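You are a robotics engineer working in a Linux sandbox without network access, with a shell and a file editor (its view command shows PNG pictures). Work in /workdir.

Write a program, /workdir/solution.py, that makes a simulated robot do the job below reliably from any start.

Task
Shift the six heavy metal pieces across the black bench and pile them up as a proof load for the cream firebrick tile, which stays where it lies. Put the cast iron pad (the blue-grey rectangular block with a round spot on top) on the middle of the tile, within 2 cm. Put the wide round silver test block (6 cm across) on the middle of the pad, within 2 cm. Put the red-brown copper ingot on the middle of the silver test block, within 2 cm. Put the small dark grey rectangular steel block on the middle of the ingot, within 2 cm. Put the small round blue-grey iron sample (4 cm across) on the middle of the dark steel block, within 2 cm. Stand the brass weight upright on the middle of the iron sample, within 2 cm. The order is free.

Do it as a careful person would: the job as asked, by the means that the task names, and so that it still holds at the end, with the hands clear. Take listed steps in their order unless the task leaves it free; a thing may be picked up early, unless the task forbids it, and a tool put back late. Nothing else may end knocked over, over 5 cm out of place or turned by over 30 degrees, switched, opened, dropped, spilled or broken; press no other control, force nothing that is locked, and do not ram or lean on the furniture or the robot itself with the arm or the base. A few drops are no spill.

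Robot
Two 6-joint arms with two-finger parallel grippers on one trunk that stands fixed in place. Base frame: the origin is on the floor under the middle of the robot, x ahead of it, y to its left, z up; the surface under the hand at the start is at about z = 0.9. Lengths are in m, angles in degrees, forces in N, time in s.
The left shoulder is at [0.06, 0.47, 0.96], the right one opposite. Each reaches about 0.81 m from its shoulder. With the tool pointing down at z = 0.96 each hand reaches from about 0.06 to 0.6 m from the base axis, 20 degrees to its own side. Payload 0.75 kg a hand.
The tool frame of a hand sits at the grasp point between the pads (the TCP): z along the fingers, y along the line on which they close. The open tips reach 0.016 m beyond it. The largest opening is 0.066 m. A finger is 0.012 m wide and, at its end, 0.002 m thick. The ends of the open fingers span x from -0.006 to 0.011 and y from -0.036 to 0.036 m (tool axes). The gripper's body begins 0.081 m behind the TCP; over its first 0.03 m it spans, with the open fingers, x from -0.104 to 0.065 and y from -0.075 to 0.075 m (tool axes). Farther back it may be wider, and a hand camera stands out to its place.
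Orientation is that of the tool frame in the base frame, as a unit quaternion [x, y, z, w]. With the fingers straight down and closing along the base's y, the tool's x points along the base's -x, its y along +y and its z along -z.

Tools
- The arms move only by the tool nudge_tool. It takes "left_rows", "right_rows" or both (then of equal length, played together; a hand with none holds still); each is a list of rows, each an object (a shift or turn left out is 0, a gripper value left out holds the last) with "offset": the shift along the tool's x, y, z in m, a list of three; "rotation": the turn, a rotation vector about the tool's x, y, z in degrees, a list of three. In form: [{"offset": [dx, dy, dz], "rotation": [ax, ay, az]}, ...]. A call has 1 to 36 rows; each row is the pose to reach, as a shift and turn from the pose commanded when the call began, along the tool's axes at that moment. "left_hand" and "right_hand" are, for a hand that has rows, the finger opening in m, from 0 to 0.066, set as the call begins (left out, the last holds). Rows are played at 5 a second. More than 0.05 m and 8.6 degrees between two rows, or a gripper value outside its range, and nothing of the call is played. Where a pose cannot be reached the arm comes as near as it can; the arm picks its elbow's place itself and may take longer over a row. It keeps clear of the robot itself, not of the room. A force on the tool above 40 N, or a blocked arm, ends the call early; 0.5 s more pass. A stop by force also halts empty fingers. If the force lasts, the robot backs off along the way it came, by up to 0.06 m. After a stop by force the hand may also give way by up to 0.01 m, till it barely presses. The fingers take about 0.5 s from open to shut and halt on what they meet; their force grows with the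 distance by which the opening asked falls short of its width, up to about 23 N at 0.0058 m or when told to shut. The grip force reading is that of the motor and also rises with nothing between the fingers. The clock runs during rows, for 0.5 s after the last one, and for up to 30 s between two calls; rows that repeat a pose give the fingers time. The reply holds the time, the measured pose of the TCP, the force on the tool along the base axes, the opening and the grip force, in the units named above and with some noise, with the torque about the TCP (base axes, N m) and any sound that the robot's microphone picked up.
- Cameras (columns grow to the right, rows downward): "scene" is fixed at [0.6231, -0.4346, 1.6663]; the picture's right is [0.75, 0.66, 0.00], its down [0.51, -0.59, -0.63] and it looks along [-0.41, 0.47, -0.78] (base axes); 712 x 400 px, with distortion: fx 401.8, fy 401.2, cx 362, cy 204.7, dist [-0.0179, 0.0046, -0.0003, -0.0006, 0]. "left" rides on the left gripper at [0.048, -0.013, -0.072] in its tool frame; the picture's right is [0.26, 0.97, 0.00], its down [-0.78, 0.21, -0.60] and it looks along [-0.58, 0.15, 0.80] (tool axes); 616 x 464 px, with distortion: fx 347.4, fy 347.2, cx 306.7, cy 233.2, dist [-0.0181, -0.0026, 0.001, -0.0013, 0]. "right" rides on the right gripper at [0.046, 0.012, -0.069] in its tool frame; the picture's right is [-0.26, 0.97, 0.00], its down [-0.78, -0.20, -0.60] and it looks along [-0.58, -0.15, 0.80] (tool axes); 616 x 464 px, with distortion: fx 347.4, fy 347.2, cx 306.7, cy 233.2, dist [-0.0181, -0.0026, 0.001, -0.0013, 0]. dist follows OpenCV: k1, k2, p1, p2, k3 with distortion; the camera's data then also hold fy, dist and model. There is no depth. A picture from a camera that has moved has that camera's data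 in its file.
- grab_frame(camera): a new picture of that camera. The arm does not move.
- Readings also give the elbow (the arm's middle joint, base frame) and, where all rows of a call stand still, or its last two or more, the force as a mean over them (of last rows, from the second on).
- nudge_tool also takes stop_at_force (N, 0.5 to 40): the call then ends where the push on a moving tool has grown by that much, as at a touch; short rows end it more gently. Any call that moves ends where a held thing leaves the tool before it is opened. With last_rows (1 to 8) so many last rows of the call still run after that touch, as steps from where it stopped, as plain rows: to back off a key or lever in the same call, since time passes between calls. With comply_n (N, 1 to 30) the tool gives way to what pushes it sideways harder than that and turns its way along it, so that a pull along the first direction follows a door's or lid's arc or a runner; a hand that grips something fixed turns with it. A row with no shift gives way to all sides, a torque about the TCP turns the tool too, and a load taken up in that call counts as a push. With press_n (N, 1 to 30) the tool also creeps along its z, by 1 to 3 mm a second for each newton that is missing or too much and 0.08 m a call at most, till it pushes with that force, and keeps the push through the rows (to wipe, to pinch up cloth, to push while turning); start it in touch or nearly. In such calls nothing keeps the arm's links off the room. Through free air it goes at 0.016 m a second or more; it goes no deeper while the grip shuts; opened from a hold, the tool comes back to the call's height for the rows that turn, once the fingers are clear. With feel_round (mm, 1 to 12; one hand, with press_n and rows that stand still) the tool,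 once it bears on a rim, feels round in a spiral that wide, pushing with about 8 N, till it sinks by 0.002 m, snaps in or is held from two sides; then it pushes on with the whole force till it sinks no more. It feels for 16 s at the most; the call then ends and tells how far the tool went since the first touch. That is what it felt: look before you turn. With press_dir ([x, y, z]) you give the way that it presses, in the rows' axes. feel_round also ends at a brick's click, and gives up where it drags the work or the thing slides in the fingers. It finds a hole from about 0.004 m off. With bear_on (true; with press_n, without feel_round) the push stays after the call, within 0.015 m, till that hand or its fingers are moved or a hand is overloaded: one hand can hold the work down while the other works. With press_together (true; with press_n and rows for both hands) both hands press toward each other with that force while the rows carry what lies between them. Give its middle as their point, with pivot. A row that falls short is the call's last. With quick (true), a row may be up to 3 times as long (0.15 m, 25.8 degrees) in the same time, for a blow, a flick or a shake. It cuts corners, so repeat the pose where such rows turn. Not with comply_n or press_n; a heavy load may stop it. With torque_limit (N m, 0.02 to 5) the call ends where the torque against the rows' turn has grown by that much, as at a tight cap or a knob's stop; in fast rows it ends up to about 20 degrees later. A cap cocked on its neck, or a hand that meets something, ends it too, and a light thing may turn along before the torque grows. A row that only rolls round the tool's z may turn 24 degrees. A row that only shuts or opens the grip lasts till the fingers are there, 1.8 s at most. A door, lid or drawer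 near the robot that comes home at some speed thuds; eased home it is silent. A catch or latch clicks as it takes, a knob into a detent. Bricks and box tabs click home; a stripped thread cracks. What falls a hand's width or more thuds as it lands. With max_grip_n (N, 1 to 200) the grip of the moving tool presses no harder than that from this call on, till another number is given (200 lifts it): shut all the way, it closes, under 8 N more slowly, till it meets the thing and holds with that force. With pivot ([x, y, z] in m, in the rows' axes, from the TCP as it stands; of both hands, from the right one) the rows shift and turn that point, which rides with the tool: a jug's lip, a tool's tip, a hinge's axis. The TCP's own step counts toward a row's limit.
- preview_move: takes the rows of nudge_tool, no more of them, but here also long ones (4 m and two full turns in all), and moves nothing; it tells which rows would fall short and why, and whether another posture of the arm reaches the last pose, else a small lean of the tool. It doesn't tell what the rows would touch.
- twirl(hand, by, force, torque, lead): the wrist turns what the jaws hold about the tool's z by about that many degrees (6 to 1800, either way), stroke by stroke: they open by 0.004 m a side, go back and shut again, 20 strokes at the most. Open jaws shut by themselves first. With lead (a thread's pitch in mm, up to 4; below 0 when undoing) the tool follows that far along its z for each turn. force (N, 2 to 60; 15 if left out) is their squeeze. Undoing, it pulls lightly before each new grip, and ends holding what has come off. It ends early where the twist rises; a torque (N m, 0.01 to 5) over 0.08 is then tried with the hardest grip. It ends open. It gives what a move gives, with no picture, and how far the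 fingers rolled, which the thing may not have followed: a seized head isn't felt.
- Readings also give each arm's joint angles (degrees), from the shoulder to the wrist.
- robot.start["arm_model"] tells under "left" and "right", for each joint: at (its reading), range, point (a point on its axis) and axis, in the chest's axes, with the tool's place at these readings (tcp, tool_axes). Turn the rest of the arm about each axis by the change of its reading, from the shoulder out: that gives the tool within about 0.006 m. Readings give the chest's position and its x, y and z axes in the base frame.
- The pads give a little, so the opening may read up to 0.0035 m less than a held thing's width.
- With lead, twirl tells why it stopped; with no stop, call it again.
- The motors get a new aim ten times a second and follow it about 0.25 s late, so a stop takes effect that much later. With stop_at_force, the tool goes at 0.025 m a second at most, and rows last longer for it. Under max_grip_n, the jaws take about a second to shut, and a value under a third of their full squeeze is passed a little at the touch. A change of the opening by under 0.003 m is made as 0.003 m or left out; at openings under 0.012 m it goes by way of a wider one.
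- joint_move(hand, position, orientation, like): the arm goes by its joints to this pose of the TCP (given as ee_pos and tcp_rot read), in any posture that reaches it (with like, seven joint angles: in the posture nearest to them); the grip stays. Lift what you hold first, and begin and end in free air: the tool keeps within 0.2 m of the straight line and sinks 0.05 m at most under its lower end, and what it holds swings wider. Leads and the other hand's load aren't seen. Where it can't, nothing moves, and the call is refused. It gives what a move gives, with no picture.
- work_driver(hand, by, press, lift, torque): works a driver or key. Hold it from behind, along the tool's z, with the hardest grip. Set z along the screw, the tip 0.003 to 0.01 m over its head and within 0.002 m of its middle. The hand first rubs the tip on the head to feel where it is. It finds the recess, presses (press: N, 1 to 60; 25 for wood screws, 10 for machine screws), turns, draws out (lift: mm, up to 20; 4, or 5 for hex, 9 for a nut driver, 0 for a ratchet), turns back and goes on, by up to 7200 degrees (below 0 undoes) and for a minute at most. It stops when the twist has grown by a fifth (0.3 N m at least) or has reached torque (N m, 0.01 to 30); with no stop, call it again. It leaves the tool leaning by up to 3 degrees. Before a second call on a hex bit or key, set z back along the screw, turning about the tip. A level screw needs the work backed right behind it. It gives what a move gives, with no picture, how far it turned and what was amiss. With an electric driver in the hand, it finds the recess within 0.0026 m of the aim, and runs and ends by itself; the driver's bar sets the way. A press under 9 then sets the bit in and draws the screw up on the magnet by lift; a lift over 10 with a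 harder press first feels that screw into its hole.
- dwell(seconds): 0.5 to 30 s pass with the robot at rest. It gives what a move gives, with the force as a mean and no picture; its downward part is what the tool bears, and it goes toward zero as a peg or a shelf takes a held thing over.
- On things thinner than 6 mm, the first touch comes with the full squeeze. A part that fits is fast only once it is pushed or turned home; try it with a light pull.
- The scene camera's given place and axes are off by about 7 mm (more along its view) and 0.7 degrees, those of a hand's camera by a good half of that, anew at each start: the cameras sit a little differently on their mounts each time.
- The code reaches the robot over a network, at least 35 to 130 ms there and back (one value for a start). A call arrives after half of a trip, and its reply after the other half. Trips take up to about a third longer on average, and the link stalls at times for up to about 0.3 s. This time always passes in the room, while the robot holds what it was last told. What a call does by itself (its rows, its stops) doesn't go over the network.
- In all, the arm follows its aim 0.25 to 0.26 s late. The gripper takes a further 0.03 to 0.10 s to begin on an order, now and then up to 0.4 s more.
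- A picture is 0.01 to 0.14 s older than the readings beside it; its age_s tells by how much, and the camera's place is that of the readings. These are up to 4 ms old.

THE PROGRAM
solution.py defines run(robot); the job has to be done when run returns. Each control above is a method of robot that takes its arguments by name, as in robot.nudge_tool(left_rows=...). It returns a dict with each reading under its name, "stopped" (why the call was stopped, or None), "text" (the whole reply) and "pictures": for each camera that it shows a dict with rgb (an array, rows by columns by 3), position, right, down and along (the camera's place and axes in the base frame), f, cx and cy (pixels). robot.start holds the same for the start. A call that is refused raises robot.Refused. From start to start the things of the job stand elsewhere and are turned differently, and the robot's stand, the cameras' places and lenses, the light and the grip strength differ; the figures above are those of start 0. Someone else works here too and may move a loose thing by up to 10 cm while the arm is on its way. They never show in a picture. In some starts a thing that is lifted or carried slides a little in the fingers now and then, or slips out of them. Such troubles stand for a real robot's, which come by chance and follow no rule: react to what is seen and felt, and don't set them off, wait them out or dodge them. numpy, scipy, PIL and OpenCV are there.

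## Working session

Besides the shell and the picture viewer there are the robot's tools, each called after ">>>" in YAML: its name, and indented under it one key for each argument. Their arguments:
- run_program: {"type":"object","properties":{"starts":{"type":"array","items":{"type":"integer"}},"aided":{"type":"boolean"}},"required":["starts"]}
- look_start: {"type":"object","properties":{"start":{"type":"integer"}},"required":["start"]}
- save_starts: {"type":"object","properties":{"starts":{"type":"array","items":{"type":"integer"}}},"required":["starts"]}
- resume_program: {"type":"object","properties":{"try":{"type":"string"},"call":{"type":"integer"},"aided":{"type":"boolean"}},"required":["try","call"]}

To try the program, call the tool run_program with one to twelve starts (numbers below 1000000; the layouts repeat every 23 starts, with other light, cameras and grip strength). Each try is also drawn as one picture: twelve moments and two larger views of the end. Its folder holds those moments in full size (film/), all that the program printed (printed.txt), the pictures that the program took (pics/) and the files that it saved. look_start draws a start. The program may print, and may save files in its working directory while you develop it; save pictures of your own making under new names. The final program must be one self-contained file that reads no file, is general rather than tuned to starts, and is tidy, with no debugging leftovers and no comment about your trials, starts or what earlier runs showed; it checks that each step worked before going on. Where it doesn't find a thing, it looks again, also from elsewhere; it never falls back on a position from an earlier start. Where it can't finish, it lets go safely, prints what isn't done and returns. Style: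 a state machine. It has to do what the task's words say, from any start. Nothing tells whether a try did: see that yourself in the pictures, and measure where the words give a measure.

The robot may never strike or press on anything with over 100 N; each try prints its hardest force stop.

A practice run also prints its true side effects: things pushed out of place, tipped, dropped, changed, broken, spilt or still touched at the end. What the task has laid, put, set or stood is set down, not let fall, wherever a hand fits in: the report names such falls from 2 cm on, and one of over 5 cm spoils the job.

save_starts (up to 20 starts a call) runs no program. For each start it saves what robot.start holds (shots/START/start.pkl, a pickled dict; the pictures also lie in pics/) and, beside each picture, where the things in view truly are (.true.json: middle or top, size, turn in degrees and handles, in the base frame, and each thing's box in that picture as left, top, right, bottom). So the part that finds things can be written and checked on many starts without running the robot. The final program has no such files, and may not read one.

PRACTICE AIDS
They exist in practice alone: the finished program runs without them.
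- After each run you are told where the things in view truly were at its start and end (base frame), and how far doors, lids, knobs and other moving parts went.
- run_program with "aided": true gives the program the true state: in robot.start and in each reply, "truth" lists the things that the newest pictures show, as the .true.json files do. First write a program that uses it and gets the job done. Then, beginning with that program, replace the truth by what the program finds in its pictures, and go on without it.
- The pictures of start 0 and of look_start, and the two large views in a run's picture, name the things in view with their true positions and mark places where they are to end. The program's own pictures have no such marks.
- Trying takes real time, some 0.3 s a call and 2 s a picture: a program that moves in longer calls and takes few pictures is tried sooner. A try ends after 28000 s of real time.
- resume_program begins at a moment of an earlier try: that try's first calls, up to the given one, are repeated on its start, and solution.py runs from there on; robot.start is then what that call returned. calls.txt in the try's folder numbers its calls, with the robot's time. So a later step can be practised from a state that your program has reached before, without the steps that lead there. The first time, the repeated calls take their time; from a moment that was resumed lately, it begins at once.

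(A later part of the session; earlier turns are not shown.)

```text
truly, parts that move: metallurgical microscope photo button slides from 0 (shut) to 4 (open) mm: -0 at the start, -0 to -0 on the way, -0 at the end; microscope lamp knob turns from 0 (shut) to 120 (open) degrees: 0 at the start, 0 to 0 on the way, 0 at the end; metallurgical microscope power switch turns from 0 (shut) to 24 (open) degrees: -0 at the start, -0 to -0 on the way, -0 at the end; focus knob turns from 0 (shut) to 270 (open) degrees: 0 at the start, 0 to 0 on the way, 0 at the end; objective turret turns from 0 (shut) to 120 (open) degrees: 0 at the start, 0 to 0 on the way, 0 at the end; specimen dryer heat switch turns from 0 (shut) to 24 (open) degrees: -0 at the start, -0 to -0 on the way, -0 at the end; dishes drawer slides from 0 (shut) to 440 (open) mm: 0 at the start, 0 to 0 on the way, 0 at the end; specimen dryer power switch turns from 0 (shut) to 24 (open) degrees: -0 at the start, -0 to -0 on the way, -0 at the end
The cast iron pad does not show where it is expected.
A move has ended early: stopped in row 12 (right hand): the held thing left the tool; the commanded pose is now the measured one
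The cast iron pad has slipped out.
A move has ended early: stopped in row 13 (right hand): the held thing left the tool; the commanded pose is now the measured one
The brass weight has slipped out.
The pile is complete.

start 116: the program ran to its end; ended at 440 s after 236 calls; force stops 0; side effects: none; picture: runs/031_start116/film.png
truly, at the start (base frame, m): cast iron pad middle [0.322, -0.255, 0.91], turned -90.0 degrees; firebrick tile middle [0.319, -0.117, 0.916], turned -141.0 degrees; hardness test block middle [0.3, 0.028, 0.907], turned -4.0 degrees; copper ingot sample middle [0.517, -0.296, 0.911], turned -90.0 degrees; steel block middle [0.329, 0.109, 0.912], turned 179.0 degrees; spark sample middle [0.356, 0.17, 0.909], turned 108.0 degrees; brass weight middle [0.487, -0.185, 0.929], turned 72.0 degrees; metallurgical microscope photo button middle [0.384, 0.048, 0.946], slid to -0.0 (shut 0.0, open 0.004); metallurgical microscope power switch middle [0.385, 0.0, 0.941], turned to -0.0 degrees (shut 0.0, open 24.0); microscope lamp knob middle [0.379, 0.11, 0.94], turned to 0.0 degrees (shut 0.0, open 120.0); focus knob middle [0.46, -0.04, 0.948], turned to 0.0 degrees (shut 0.0, open 270.0); specimen mount middle [0.32, 0.258, 0.91], turned -110.0 degrees; objective turret middle [0.617, 0.058, 1.017], turned to 0.0 degrees (shut 0.0, open 120.0); dishes drawer middle [0.515, 0.02, 0.764], slid to 0.0 (shut 0.0, open 0.44)
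truly, at the end (base frame, m): cast iron pad middle [0.318, -0.117, 0.942], turned 23.0 degrees; firebrick tile middle [0.319, -0.117, 0.916], turned -141.0 degrees; hardness test block middle [0.318, -0.116, 0.959], turned -11.0 degrees; copper ingot sample middle [0.318, -0.116, 0.978], turned -52.0 degrees; steel block middle [0.318, -0.116, 1.001], turned 113.0 degrees; spark sample middle [0.319, -0.116, 1.023], turned 117.0 degrees; brass weight middle [0.32, -0.116, 1.061], turned 94.0 degrees; specimen mount middle [0.32, 0.258, 0.91], turned -110.0 degrees
truly, parts that move: metallurgical microscope photo button slides from 0 (shut) to 4 (open) mm: -0 at the start, -0 to -0 on the way, -0 at the end; metallurgical microscope power switch turns from 0 (shut) to 24 (open) degrees: -0 at the start, -0 to -0 on the way, -0 at the end; microscope lamp knob turns from 0 (shut) to 120 (open) degrees: 0 at the start, 0 to 0 on the way, 0 at the end; focus knob turns from 0 (shut) to 270 (open) degrees: 0 at the start, 0 to 0 on the way, 0 at the end; objective turret turns from 0 (shut) to 120 (open) degrees: 0 at the start, 0 to 0 on the way, 0 at the end; dishes drawer slides from 0 (shut) to 440 (open) mm: 0 at the start, 0 to 0 on the way, 0 at the end; specimen dryer heat switch turns from 0 (shut) to 24 (open) degrees: -0 at the start, -0 to -0 on the way, -0 at the end; specimen dryer power switch turns from 0 (shut) to 24 (open) degrees: -0 at the start, -0 to -0 on the way, -0 at the end
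The pile is complete.

start 117: the program ran to its end; ended at 458 s after 258 calls; force stops 0; side effects: none; picture: runs/031_start117/film.png
truly, at the start (base frame, m): cast iron pad middle [0.349, -0.271, 0.91], turned -90.0 degrees; firebrick tile middle [0.336, -0.125, 0.916], turned -37.0 degrees; hardness test block middle [0.356, 0.0, 0.907], turned -90.0 degrees; copper ingot sample middle [0.475, -0.282, 0.911], turned -90.0 degrees; steel block middle [0.356, 0.149, 0.912], turned 96.0 degrees; spark sample middle [0.297, 0.168, 0.909], turned -175.0 degrees; brass weight middle [0.576, -0.257, 0.929], turned 86.0 degrees; metallurgical microscope photo button middle [0.384, 0.098, 0.946], slid to -0.0 (shut 0.0, open 0.004); metallurgical microscope power switch middle [0.385, 0.05, 0.941], turned to -0.0 degrees (shut 0.0, open 24.0); microscope lamp knob middle [0.379, 0.16, 0.94], turned to 0.0 degrees (shut 0.0, open 120.0); focus knob middle [0.46, 0.01, 0.948], turned to 0.0 degrees (shut 0.0, open 270.0); specimen mount middle [0.361, 0.23, 0.91], turned -110.0 degrees; objective turret middle [0.617, 0.108, 1.017], turned to 0.0 degrees (shut 0.0, open 120.0); dishes drawer middle [0.515, 0.07, 0.764], slid to 0.0 (shut 0.0, open 0.44); specimen dryer heat switch middle [0.455, 0.42, 0.943], turned to -0.0 degrees (shut 0.0, open 24.0)
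truly, at the end (base frame, m): cast iron pad middle [0.336, -0.125, 0.942], turned -37.0 degrees; firebrick tile middle [0.336, -0.125, 0.916], turned -37.0 degrees; hardness test block middle [0.336, -0.123, 0.959], turned -97.0 degrees; copper ingot sample middle [0.337, -0.123, 0.978], turned -69.0 degrees; steel block middle [0.337, -0.122, 1.001], turned 110.0 degrees; spark sample middle [0.338, -0.122, 1.023], turned 176.0 degrees; brass weight middle [0.337, -0.122, 1.061], turned 107.0 degrees; specimen dryer power switch middle [0.455, 0.47, 0.943], turned to -0.0 degrees (shut 0.0, open 24.0); ultrasonic bath power switch middle [0.444, 0.597, 0.945], turned to -0.0 degrees (shut 0.0, open 24.0); specimen dryer heat switch middle [0.455, 0.42, 0.943], turned to -0.0 degrees (shut 0.0, open 24.0); bath timer knob middle [0.438, 0.695, 0.943], turned to 0.0 degrees (shut 0.0, open 120.0); specimen mount middle [0.361, 0.23, 0.91], turned -110.0 degrees; microscope lamp knob middle [0.379, 0.16, 0.94], turned to -0.0 degrees (shut 0.0, open 120.0)
truly, parts that move: metallurgical microscope photo button slides from 0 (shut) to 4 (open) mm: -0 at the start, -0 to -0 on the way, -0 at the end; metallurgical microscope power switch turns from 0 (shut) to 24 (open) degrees: -0 at the start, -0 to -0 on the way, -0 at the end; microscope lamp knob turns from 0 (shut) to 120 (open) degrees: 0 at the start, 0 to 0 on the way, -0 at the end; focus knob turns from 0 (shut) to 270 (open) degrees: 0 at the start, 0 to 0 on the way, 0 at the end; objective turret turns from 0 (shut) to 120 (open) degrees: 0 at the start, 0 to 0 on the way, 0 at the end; dishes drawer slides from 0 (shut) to 440 (open) mm: 0 at the start, 0 to 0 on the way, 0 at the end; specimen dryer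 heat switch turns from 0 (shut) to 24 (open) degrees: -0 at the start, -0 to -0 on the way, -0 at the end; specimen dryer power switch turns from 0 (shut) to 24 (open) degrees: -0 at the start, -0 to -0 on the way, -0 at the end
The pile is complete.

start 118: the program ran to its end; ended at 501 s after 263 calls; force stops 0; side effects: none; picture: runs/031_start118/film.png
truly, at the start (base frame, m): cast iron pad middle [0.448, -0.244, 0.91], turned -90.0 degrees; firebrick tile middle [0.328, -0.115, 0.916], turned -40.0 degrees; hardness test block middle [0.344, 0.0, 0.907], turned -90.0 degrees; copper ingot sample middle [0.441, -0.148, 0.911], turned -90.0 degrees; steel block middle [0.336, 0.092, 0.912], turned 179.0 degrees; spark sample middle [0.289, 0.152, 0.909], turned 3.0 degrees; brass weight middle [0.531, -0.18, 0.929], turned -92.0 degrees; metallurgical microscope photo button middle [0.385, 0.098, 0.946], slid to -0.0 (shut 0.0, open 0.004); microscope lamp knob middle [0.379, 0.16, 0.94], turned to 0.0 degrees (shut 0.0, open 120.0); metallurgical microscope power switch middle [0.385, 0.05, 0.941], turned to -0.0 degrees (shut 0.0, open 24.0); specimen mount middle [0.349, 0.23, 0.91], turned -110.0 degrees; focus knob middle [0.46, 0.01, 0.948], turned to 0.0 degrees (shut 0.0, open 270.0); objective turret middle [0.617, 0.108, 1.017], turned to 0.0 degrees (shut 0.0, open 120.0); specimen dryer heat switch middle [0.455, 0.42, 0.943], turned to -0.0 degrees (shut 0.0, open 24.0); dishes drawer middle [0.515, 0.07, 0.764], slid to 0.0 (shut 0.0, open 0.44)
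truly, at the end (base frame, m): cast iron pad middle [0.326, -0.115, 0.942], turned -40.0 degrees; firebrick tile middle [0.328, -0.115, 0.916], turned -40.0 degrees; hardness test block middle [0.327, -0.114, 0.959], turned -98.0 degrees; copper ingot sample middle [0.327, -0.112, 0.978], turned -85.0 degrees; steel block middle [0.327, -0.113, 1.001], turned 155.0 degrees; spark sample middle [0.329, -0.113, 1.023], turned -9.0 degrees; brass weight middle [0.329, -0.112, 1.061], turned -72.0 degrees; specimen dryer power switch middle [0.455, 0.47, 0.943], turned to -0.0 degrees (shut 0.0, open 24.0); ultrasonic bath power switch middle [0.444, 0.597, 0.945], turned to -0.0 degrees (shut 0.0, open 24.0); specimen dryer heat switch middle [0.455, 0.42, 0.943], turned to -0.0 degrees (shut 0.0, open 24.0); bath timer knob middle [0.438, 0.695, 0.943], turned to 0.0 degrees (shut 0.0, open 120.0); specimen mount middle [0.349, 0.23, 0.91], turned -110.0 degrees; microscope lamp knob middle [0.379, 0.16, 0.94], turned to 0.0 degrees (shut 0.0, open 120.0)
truly, parts that move: metallurgical microscope photo button slides from 0 (shut) to 4 (open) mm: -0 at the start, -0 to -0 on the way, -0 at the end; microscope lamp knob turns from 0 (shut) to 120 (open) degrees: 0 at the start, 0 to 0 on the way, 0 at the end; metallurgical microscope power switch turns from 0 (shut) to 24 (open) degrees: -0 at the start, -0 to -0 on the way, -0 at the end; focus knob turns from 0 (shut) to 270 (open) degrees: 0 at the start, 0 to 0 on the way, 0 at the end; objective turret turns from 0 (shut) to 120 (open) degrees: 0 at the start, 0 to 0 on the way, 0 at the end; specimen dryer heat switch turns from 0 (shut) to 24 (open) degrees: -0 at the start, -0 to -0 on the way, -0 at the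 end; dishes drawer slides from 0 (shut) to 440 (open) mm: 0 at the start, 0 to 0 on the way, 0 at the end; dryer fan turns from 0 (shut) to 360 (open) degrees: 0 at the start, 0 to 0 on the way, 0 at the end
The silver test block lies elsewhere than planned.
The pile is complete.

start 119: the program ran to its end; ended at 423 s after 235 calls; force stops 0; side effects: none; picture: runs/031_start119/film.png
truly, at the start (base frame, m): cast iron pad middle [0.379, -0.245, 0.91], turned -90.0 degrees; firebrick tile middle [0.355, -0.089, 0.916], turned 27.0 degrees; hardness test block middle [0.336, 0.025, 0.907], turned 75.0 degrees; copper ingot sample middle [0.455, -0.224, 0.911], turned -90.0 degrees; steel block middle [0.308, 0.109, 0.912], turned 6.0 degrees; spark sample middle [0.321, 0.212, 0.909], turned -44.0 degrees; brass weight middle [0.537, -0.108, 0.929], turned -118.0 degrees; metallurgical microscope power switch middle [0.385, 0.1, 0.941], turned to -0.0 degrees (shut 0.0, open 24.0); metallurgical microscope photo button middle [0.384, 0.148, 0.946], slid to -0.0 (shut 0.0, open 0.004); microscope lamp knob middle [0.379, 0.21, 0.94], turned to 0.0 degrees (shut 0.0, open 120.0); focus knob middle [0.46, 0.06, 0.948], turned to 0.0 degrees (shut 0.0, open 270.0); specimen mount middle [0.354, 0.28, 0.91], turned -110.0 degrees; objective turret middle [0.617, 0.158, 1.017], turned to 0.0 degrees (shut 0.0, open 120.0); dishes drawer middle [0.515, 0.12, 0.764], slid to 0.0 (shut 0.0, open 0.44); specimen dryer heat switch middle [0.455, 0.47, 0.943], turned to -0.0 degrees (shut 0.0, open 24.0)
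truly, at the end (base frame, m): cast iron pad middle [0.355, -0.088, 0.942], turned -153.0 degrees; firebrick tile middle [0.355, -0.089, 0.916], turned 27.0 degrees; hardness test block middle [0.355, -0.087, 0.959], turned 71.0 degrees; copper ingot sample middle [0.353, -0.086, 0.978], turned -92.0 degrees; steel block middle [0.352, -0.087, 1.001], turned -62.0 degrees; spark sample middle [0.353, -0.087, 1.023], turned -52.0 degrees; brass weight middle [0.356, -0.085, 1.061], turned -106.0 degrees; specimen dryer power switch middle [0.455, 0.52, 0.943], turned to -0.0 degrees (shut 0.0, open 24.0); specimen dryer heat switch middle [0.455, 0.47, 0.943], turned to -0.0 degrees (shut 0.0, open 24.0); ultrasonic bath power switch middle [0.444, 0.647, 0.945], turned to -0.0 degrees (shut 0.0, open 24.0); specimen mount middle [0.354, 0.28, 0.91], turned -110.0 degrees; dryer fan middle [0.55, 0.48, 0.982], turned to 0.0 degrees (shut 0.0, open 360.0); bath timer knob middle [0.438, 0.745, 0.943], turned to 0.0 degrees (shut 0.0, open 120.0)
truly, parts that move: metallurgical microscope power switch turns from 0 (shut) to 24 (open) degrees: -0 at the start, -0 to -0 on the way, -0 at the end; metallurgical microscope photo button slides from 0 (shut) to 4 (open) mm: -0 at the start, -0 to -0 on the way, -0 at the end; microscope lamp knob turns from 0 (shut) to 120 (open) degrees: 0 at the start, 0 to 0 on the way, 0 at the end; focus knob turns from 0 (shut) to 270 (open) degrees: 0 at the start, 0 to 0 on the way, 0 at the end; objective turret turns from 0 (shut) to 120 (open) degrees: 0 at the start, 0 to 0 on the way, 0 at the end; dishes drawer slides from 0 (shut) to 440 (open) mm: 0 at the start, 0 to 0 on the way, 0 at the end; specimen dryer heat switch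 turns from 0 (shut) to 24 (open) degrees: -0 at the start, -0 to -0 on the way, -0 at the end; specimen dryer power switch turns from 0 (shut) to 24 (open) degrees: -0 at the start, -0 to -0 on the way, -0 at the end
The pile is complete.

start 120: the program ran to its end; ended at 535 s after 282 calls; force stops 0; side effects: none; picture: runs/031_start120/film.png
truly, at the start (base frame, m): cast iron pad middle [0.389, -0.239, 0.91], turned -90.0 degrees; firebrick tile middle [0.406, -0.114, 0.916], turned -97.0 degrees; hardness test block middle [0.394, 0.002, 0.907], turned -179.0 degrees; copper ingot sample middle [0.521, -0.193, 0.911], turned -90.0 degrees; steel block middle [0.353, 0.11, 0.912], turned -80.0 degrees; spark sample middle [0.386, 0.194, 0.909], turned 76.0 degrees; brass weight middle [0.605, -0.156, 0.929], turned 139.0 degrees; metallurgical microscope photo button middle [0.434, 0.048, 0.946], slid to -0.0 (shut 0.0, open 0.004); microscope lamp knob middle [0.429, 0.11, 0.94], turned to 0.0 degrees (shut 0.0, open 120.0); metallurgical microscope power switch middle [0.435, 0.0, 0.941], turned to -0.0 degrees (shut 0.0, open 24.0); specimen mount middle [0.37, 0.258, 0.91], turned -110.0 degrees; focus knob middle [0.51, -0.04, 0.948], turned to 0.0 degrees (shut 0.0, open 270.0); objective turret middle [0.667, 0.058, 1.017], turned to 0.0 degrees (shut 0.0, open 120.0); specimen dryer heat switch middle [0.505, 0.37, 0.943], turned to -0.0 degrees (shut 0.0, open 24.0); specimen dryer power switch middle [0.505, 0.42, 0.943], turned to -0.0 degrees (shut 0.0, open 24.0)
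truly, at the end (base frame, m): cast iron pad middle [0.405, -0.114, 0.942], turned -97.0 degrees; firebrick tile middle [0.406, -0.114, 0.916], turned -97.0 degrees; hardness test block middle [0.405, -0.113, 0.959], turned 174.0 degrees; copper ingot sample middle [0.405, -0.113, 0.978], turned -82.0 degrees; steel block middle [0.405, -0.113, 1.001], turned -82.0 degrees; spark sample middle [0.405, -0.112, 1.023], turned 113.0 degrees; brass weight middle [0.405, -0.112, 1.061], turned 161.0 degrees; specimen dryer heat switch middle [0.505, 0.37, 0.943], turned to -0.0 degrees (shut 0.0, open 24.0); specimen mount middle [0.37, 0.258, 0.91], turned -110.0 degrees; dryer fan middle [0.6, 0.38, 0.982], turned to 0.0 degrees (shut 0.0, open 360.0)
truly, parts that move: metallurgical microscope photo button slides from 0 (shut) to 4 (open) mm: -0 at the start, -0 to -0 on the way, -0 at the end; microscope lamp knob turns from 0 (shut) to 120 (open) degrees: 0 at the start, 0 to 0 on the way, 0 at the end; metallurgical microscope power switch turns from 0 (shut) to 24 (open) degrees: -0 at the start, -0 to -0 on the way, -0 at the end; focus knob turns from 0 (shut) to 270 (open) degrees: 0 at the start, 0 to 0 on the way, 0 at the end; objective turret turns from 0 (shut) to 120 (open) degrees: 0 at the start, 0 to 0 on the way, 0 at the end; specimen dryer heat switch turns from 0 (shut) to 24 (open) degrees: -0 at the start, -0 to -0 on the way, -0 at the end; specimen dryer power switch turns from 0 (shut) to 24 (open) degrees: -0 at the start, -0 to -0 on the way, -0 at the end; dryer fan turns from 0 (shut) to 360 (open) degrees: 0 at the start, 0 to 0 on the way, 0 at the end
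A move has ended early: stopped in row 13 (right hand): the held thing left the tool; the commanded pose is now the measured one
The steel block has slipped out.
The pile is complete.

start 121: the program ran to its end; ended at 443 s after 239 calls; force stops 0; side effects: none; picture: runs/031_start121/film.png
truly, at the start (base frame, m): cast iron pad middle [0.43, -0.242, 0.91], turned -90.0 degrees; firebrick tile middle [0.375, -0.117, 0.916], turned -72.0 degrees; hardness test block middle [0.398, 0.003, 0.907], turned 95.0 degrees; copper ingot sample middle [0.525, -0.229, 0.911], turned -90.0 degrees; steel block middle [0.391, 0.094, 0.912], turned 87.0 degrees; spark sample middle [0.356, 0.178, 0.909], turned 79.0 degrees; brass weight middle [0.604, -0.173, 0.929], turned -48.0 degrees; metallurgical microscope photo button middle [0.435, 0.098, 0.946], slid to -0.0 (shut 0.0, open 0.004); metallurgical microscope power switch middle [0.435, 0.05, 0.941], turned to -0.0 degrees (shut 0.0, open 24.0); microscope lamp knob middle [0.429, 0.16, 0.94], turned to 0.0 degrees (shut 0.0, open 120.0); specimen mount middle [0.37, 0.253, 0.91], turned -110.0 degrees; focus knob middle [0.51, 0.01, 0.948], turned to 0.0 degrees (shut 0.0, open 270.0); objective turret middle [0.667, 0.108, 1.017], turned to 0.0 degrees (shut 0.0, open 120.0); specimen dryer heat switch middle [0.505, 0.42, 0.943], turned to -0.0 degrees (shut 0.0, open 24.0); dishes drawer middle [0.565, 0.07, 0.764], slid to 0.0 (shut 0.0, open 0.44)
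truly, at the end (base frame, m): cast iron pad middle [0.374, -0.117, 0.942], turned -72.0 degrees; firebrick tile middle [0.375, -0.117, 0.916], turned -72.0 degrees; hardness test block middle [0.374, -0.118, 0.959], turned 98.0 degrees; copper ingot sample middle [0.374, -0.117, 0.978], turned -72.0 degrees; steel block middle [0.373, -0.116, 1.001], turned 108.0 degrees; spark sample middle [0.373, -0.113, 1.023], turned 68.0 degrees; brass weight middle [0.37, -0.11, 1.061], turned -15.0 degrees; specimen mount middle [0.37, 0.253, 0.91], turned -110.0 degrees; microscope lamp knob middle [0.429, 0.16, 0.94], turned to 0.0 degrees (shut 0.0, open 120.0)
truly, parts that move: metallurgical microscope photo button slides from 0 (shut) to 4 (open) mm: -0 at the start, -0 to -0 on the way, -0 at the end; metallurgical microscope power switch turns from 0 (shut) to 24 (open) degrees: -0 at the start, -0 to -0 on the way, -0 at the end; microscope lamp knob turns from 0 (shut) to 120 (open) degrees: 0 at the start, 0 to 0 on the way, 0 at the end; focus knob turns from 0 (shut) to 270 (open) degrees: 0 at the start, 0 to 0 on the way, 0 at the end; objective turret turns from 0 (shut) to 120 (open) degrees: 0 at the start, 0 to 0 on the way, 0 at the end; specimen dryer heat switch turns from 0 (shut) to 24 (open) degrees: -0 at the start, -0 to -0 on the way, -0 at the end; dishes drawer slides from 0 (shut) to 440 (open) mm: 0 at the start, 0 to 0 on the way, 0 at the end; specimen dryer power switch turns from 0 (shut) to 24 (open) degrees: -0 at the start, -0 to -0 on the way, -0 at the end
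The pile is complete.

start 122: the program ran to its end; ended at 437 s after 238 calls; force stops 0; side effects: none; picture: runs/031_start122/film.png
truly, at the start (base frame, m): cast iron pad middle [0.385, -0.269, 0.91], turned -90.0 degrees; firebrick tile middle [0.327, -0.068, 0.916], turned -16.0 degrees; hardness test block middle [0.34, 0.092, 0.907], turned 13.0 degrees; copper ingot sample middle [0.571, -0.206, 0.911], turned -90.0 degrees; steel block middle [0.293, 0.182, 0.912], turned -56.0 degrees; spark sample middle [0.297, 0.26, 0.909], turned 45.0 degrees; brass weight middle [0.449, -0.062, 0.929], turned -24.0 degrees; metallurgical microscope photo button middle [0.384, 0.098, 0.946], slid to -0.0 (shut 0.0, open 0.004); microscope lamp knob middle [0.379, 0.16, 0.94], turned to 0.0 degrees (shut 0.0, open 120.0); metallurgical microscope power switch middle [0.385, 0.05, 0.941], turned to -0.0 degrees (shut 0.0, open 24.0); focus knob middle [0.46, 0.01, 0.948], turned to 0.0 degrees (shut 0.0, open 270.0); specimen mount middle [0.32, 0.334, 0.91], turned -110.0 degrees; objective turret middle [0.617, 0.108, 1.017], turned to 0.0 degrees (shut 0.0, open 120.0); specimen dryer heat switch middle [0.455, 0.42, 0.943], turned to -0.0 degrees (shut 0.0, open 24.0); dishes drawer middle [0.515, 0.07, 0.764], slid to 0.0 (shut 0.0, open 0.44); specimen dryer power switch middle [0.455, 0.47, 0.943], turned to -0.0 degrees (shut 0.0, open 24.0)
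truly, at the end (base frame, m): cast iron pad middle [0.328, -0.066, 0.942], turned -1.0 degrees; firebrick tile middle [0.327, -0.068, 0.916], turned -16.0 degrees; hardness test block middle [0.33, -0.068, 0.959], turned -32.0 degrees; copper ingot sample middle [0.33, -0.066, 0.978], turned -76.0 degrees; steel block middle [0.329, -0.067, 1.001], turned -135.0 degrees; spark sample middle [0.331, -0.065, 1.023], turned 16.0 degrees; brass weight middle [0.329, -0.063, 1.061], turned -24.0 degrees; specimen dryer power switch middle [0.455, 0.47, 0.943], turned to -0.0 degrees (shut 0.0, open 24.0); specimen mount middle [0.32, 0.334, 0.91], turned -110.0 degrees; ultrasonic bath power switch middle [0.444, 0.597, 0.945], turned to -0.0 degrees (shut 0.0, open 24.0); bath timer knob middle [0.438, 0.695, 0.943], turned to 0.0 degrees (shut 0.0, open 120.0); microscope lamp knob middle [0.379, 0.16, 0.94], turned to 0.0 degrees (shut 0.0, open 120.0)
truly, parts that move: metallurgical microscope photo button slides from 0 (shut) to 4 (open) mm: -0 at the start, -0 to -0 on the way, -0 at the end; microscope lamp knob turns from 0 (shut) to 120 (open) degrees: 0 at the start, 0 to 0 on the way, 0 at the end; metallurgical microscope power switch turns from 0 (shut) to 24 (open) degrees: -0 at the start, -0 to -0 on the way, -0 at the end; focus knob turns from 0 (shut) to 270 (open) degrees: 0 at the start, 0 to 0 on the way, 0 at the end; objective turret turns from 0 (shut) to 120 (open) degrees: 0 at the start, 0 to 0 on the way, 0 at the end; specimen dryer heat switch turns from 0 (shut) to 24 (open) degrees: -0 at the start, -0 to -0 on the way, -0 at the end; dishes drawer slides from 0 (shut) to 440 (open) mm: 0 at the start, 0 to 0 on the way, 0 at the end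; specimen dryer power switch turns from 0 (shut) to 24 (open) degrees: -0 at the start, -0 to -0 on the way, -0 at the end
The pile is complete.

start 123: the program ran to its end; ended at 472 s after 259 calls; force stops 0; side effects: none; picture: runs/031_start123/film.png
truly, at the start (base frame, m): cast iron pad middle [0.382, -0.327, 0.91], turned -90.0 degrees; firebrick tile middle [0.316, -0.194, 0.916], turned 166.0 degrees; hardness test block middle [0.293, -0.015, 0.907], turned -175.0 degrees; copper ingot sample middle [0.46, -0.263, 0.911], turned -90.0 degrees; steel block middle [0.289, 0.11, 0.912], turned -177.0 degrees; spark sample middle [0.36, 0.1, 0.909], turned -90.0 degrees; brass weight middle [0.436, -0.174, 0.929], turned -34.0 degrees; metallurgical microscope photo button middle [0.385, 0.048, 0.946], slid to -0.0 (shut 0.0, open 0.004); metallurgical microscope power switch middle [0.385, 0.0, 0.941], turned to -0.0 degrees (shut 0.0, open 24.0); microscope lamp knob middle [0.379, 0.11, 0.94], turned to 0.0 degrees (shut 0.0, open 120.0); specimen mount middle [0.365, 0.18, 0.91], turned -110.0 degrees; focus knob middle [0.46, -0.04, 0.948], turned to 0.0 degrees (shut 0.0, open 270.0); objective turret middle [0.617, 0.058, 1.017], turned to 0.0 degrees (shut 0.0, open 120.0); specimen dryer heat switch middle [0.455, 0.37, 0.943], turned to -0.0 degrees (shut 0.0, open 24.0); dishes drawer middle [0.515, 0.02, 0.764], slid to 0.0 (shut 0.0, open 0.44); specimen dryer power switch middle [0.455, 0.42, 0.943], turned to -0.0 degrees (shut 0.0, open 24.0)
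truly, at the end (base frame, m): cast iron pad middle [0.316, -0.192, 0.942], turned -14.0 degrees; firebrick tile middle [0.316, -0.194, 0.916], turned 166.0 degrees; hardness test block middle [0.317, -0.192, 0.959], turned 164.0 degrees; copper ingot sample middle [0.317, -0.187, 0.978], turned -73.0 degrees; steel block middle [0.316, -0.188, 1.001], turned 107.0 degrees; spark sample middle [0.315, -0.188, 1.023], turned -119.0 degrees; brass weight middle [0.314, -0.188, 1.061], turned -35.0 degrees; ultrasonic bath power switch middle [0.444, 0.547, 0.945], turned to -0.0 degrees (shut 0.0, open 24.0); ultrasonic bath start button middle [0.444, 0.588, 0.952], slid to -0.0 (shut 0.0, open 0.004); specimen dryer power switch middle [0.455, 0.42, 0.943], turned to -0.0 degrees (shut 0.0, open 24.0); bath timer knob middle [0.438, 0.645, 0.943], turned to 0.0 degrees (shut 0.0, open 120.0); specimen dryer heat switch middle [0.455, 0.37, 0.943], turned to -0.0 degrees (shut 0.0, open 24.0); specimen mount middle [0.365, 0.18, 0.91], turned -110.0 degrees
truly, parts that move: metallurgical microscope photo button slides from 0 (shut) to 4 (open) mm: -0 at the start, -0 to -0 on the way, -0 at the end; metallurgical microscope power switch turns from 0 (shut) to 24 (open) degrees: -0 at the start, -0 to -0 on the way, -0 at the end; microscope lamp knob turns from 0 (shut) to 120 (open) degrees: 0 at the start, 0 to 0 on the way, 0 at the end; focus knob turns from 0 (shut) to 270 (open) degrees: 0 at the start, 0 to 0 on the way, 0 at the end; objective turret turns from 0 (shut) to 120 (open) degrees: 0 at the start, 0 to 0 on the way, 0 at the end; specimen dryer heat switch turns from 0 (shut) to 24 (open) degrees: -0 at the start, -0 to -0 on the way, -0 at the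 end; dishes drawer slides from 0 (shut) to 440 (open) mm: 0 at the start, 0 to 0 on the way, 0 at the end; specimen dryer power switch turns from 0 (shut) to 24 (open) degrees: -0 at the start, -0 to -0 on the way, -0 at the end
A move has ended early: stopped in row 11 (right hand): the held thing left the tool; the commanded pose is now the measured one
The silver test block has slipped out.
The pile is complete.
```

```bash
cd /workdir; cat src/[0-9]*.py | cmp - solution.py && echo "solution.py is the tidy build"; cp solution.py /tmp/final_031.py; md5sum solution.py; ls runs/031_start115 runs/031_start115/film
```

```text
solution.py is the tidy build
b0798b1c0f1705067e4a25bf93ba16f2  solution.py
runs/031_start115:
calls.txt
film
film.png
pics
printed.txt
solution.py

runs/031_start115/film:
00_0s.png
01_24s.png
02_43s.png
03_67s.png
04_96s.png
05_153s.png
06_195s.png
07_247s.png
08_307s.png
09_383s.png
10_453s.png
11_545s.png
```

View /workdir/runs/031_start115/film.png

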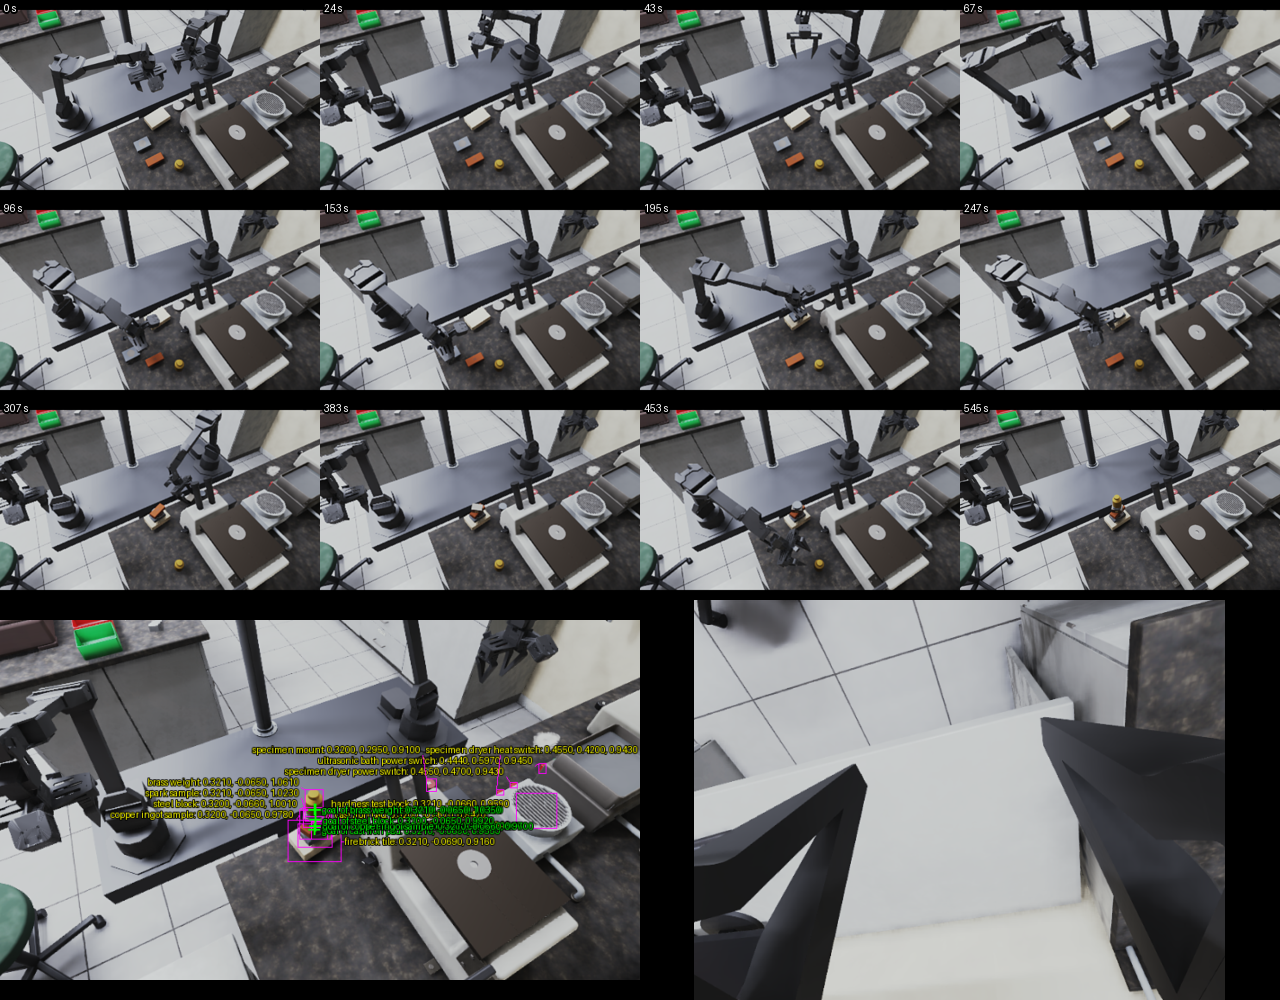

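```bash
cd /workdir && md5sum solution.py /tmp/final_031.py && wc -l solution.py && ls runs | tail -5
```

```text
b0798b1c0f1705067e4a25bf93ba16f2  solution.py
b0798b1c0f1705067e4a25bf93ba16f2  /tmp/final_031.py
2460 solution.py
031_start119
031_start120
031_start121
031_start122
031_start123
```

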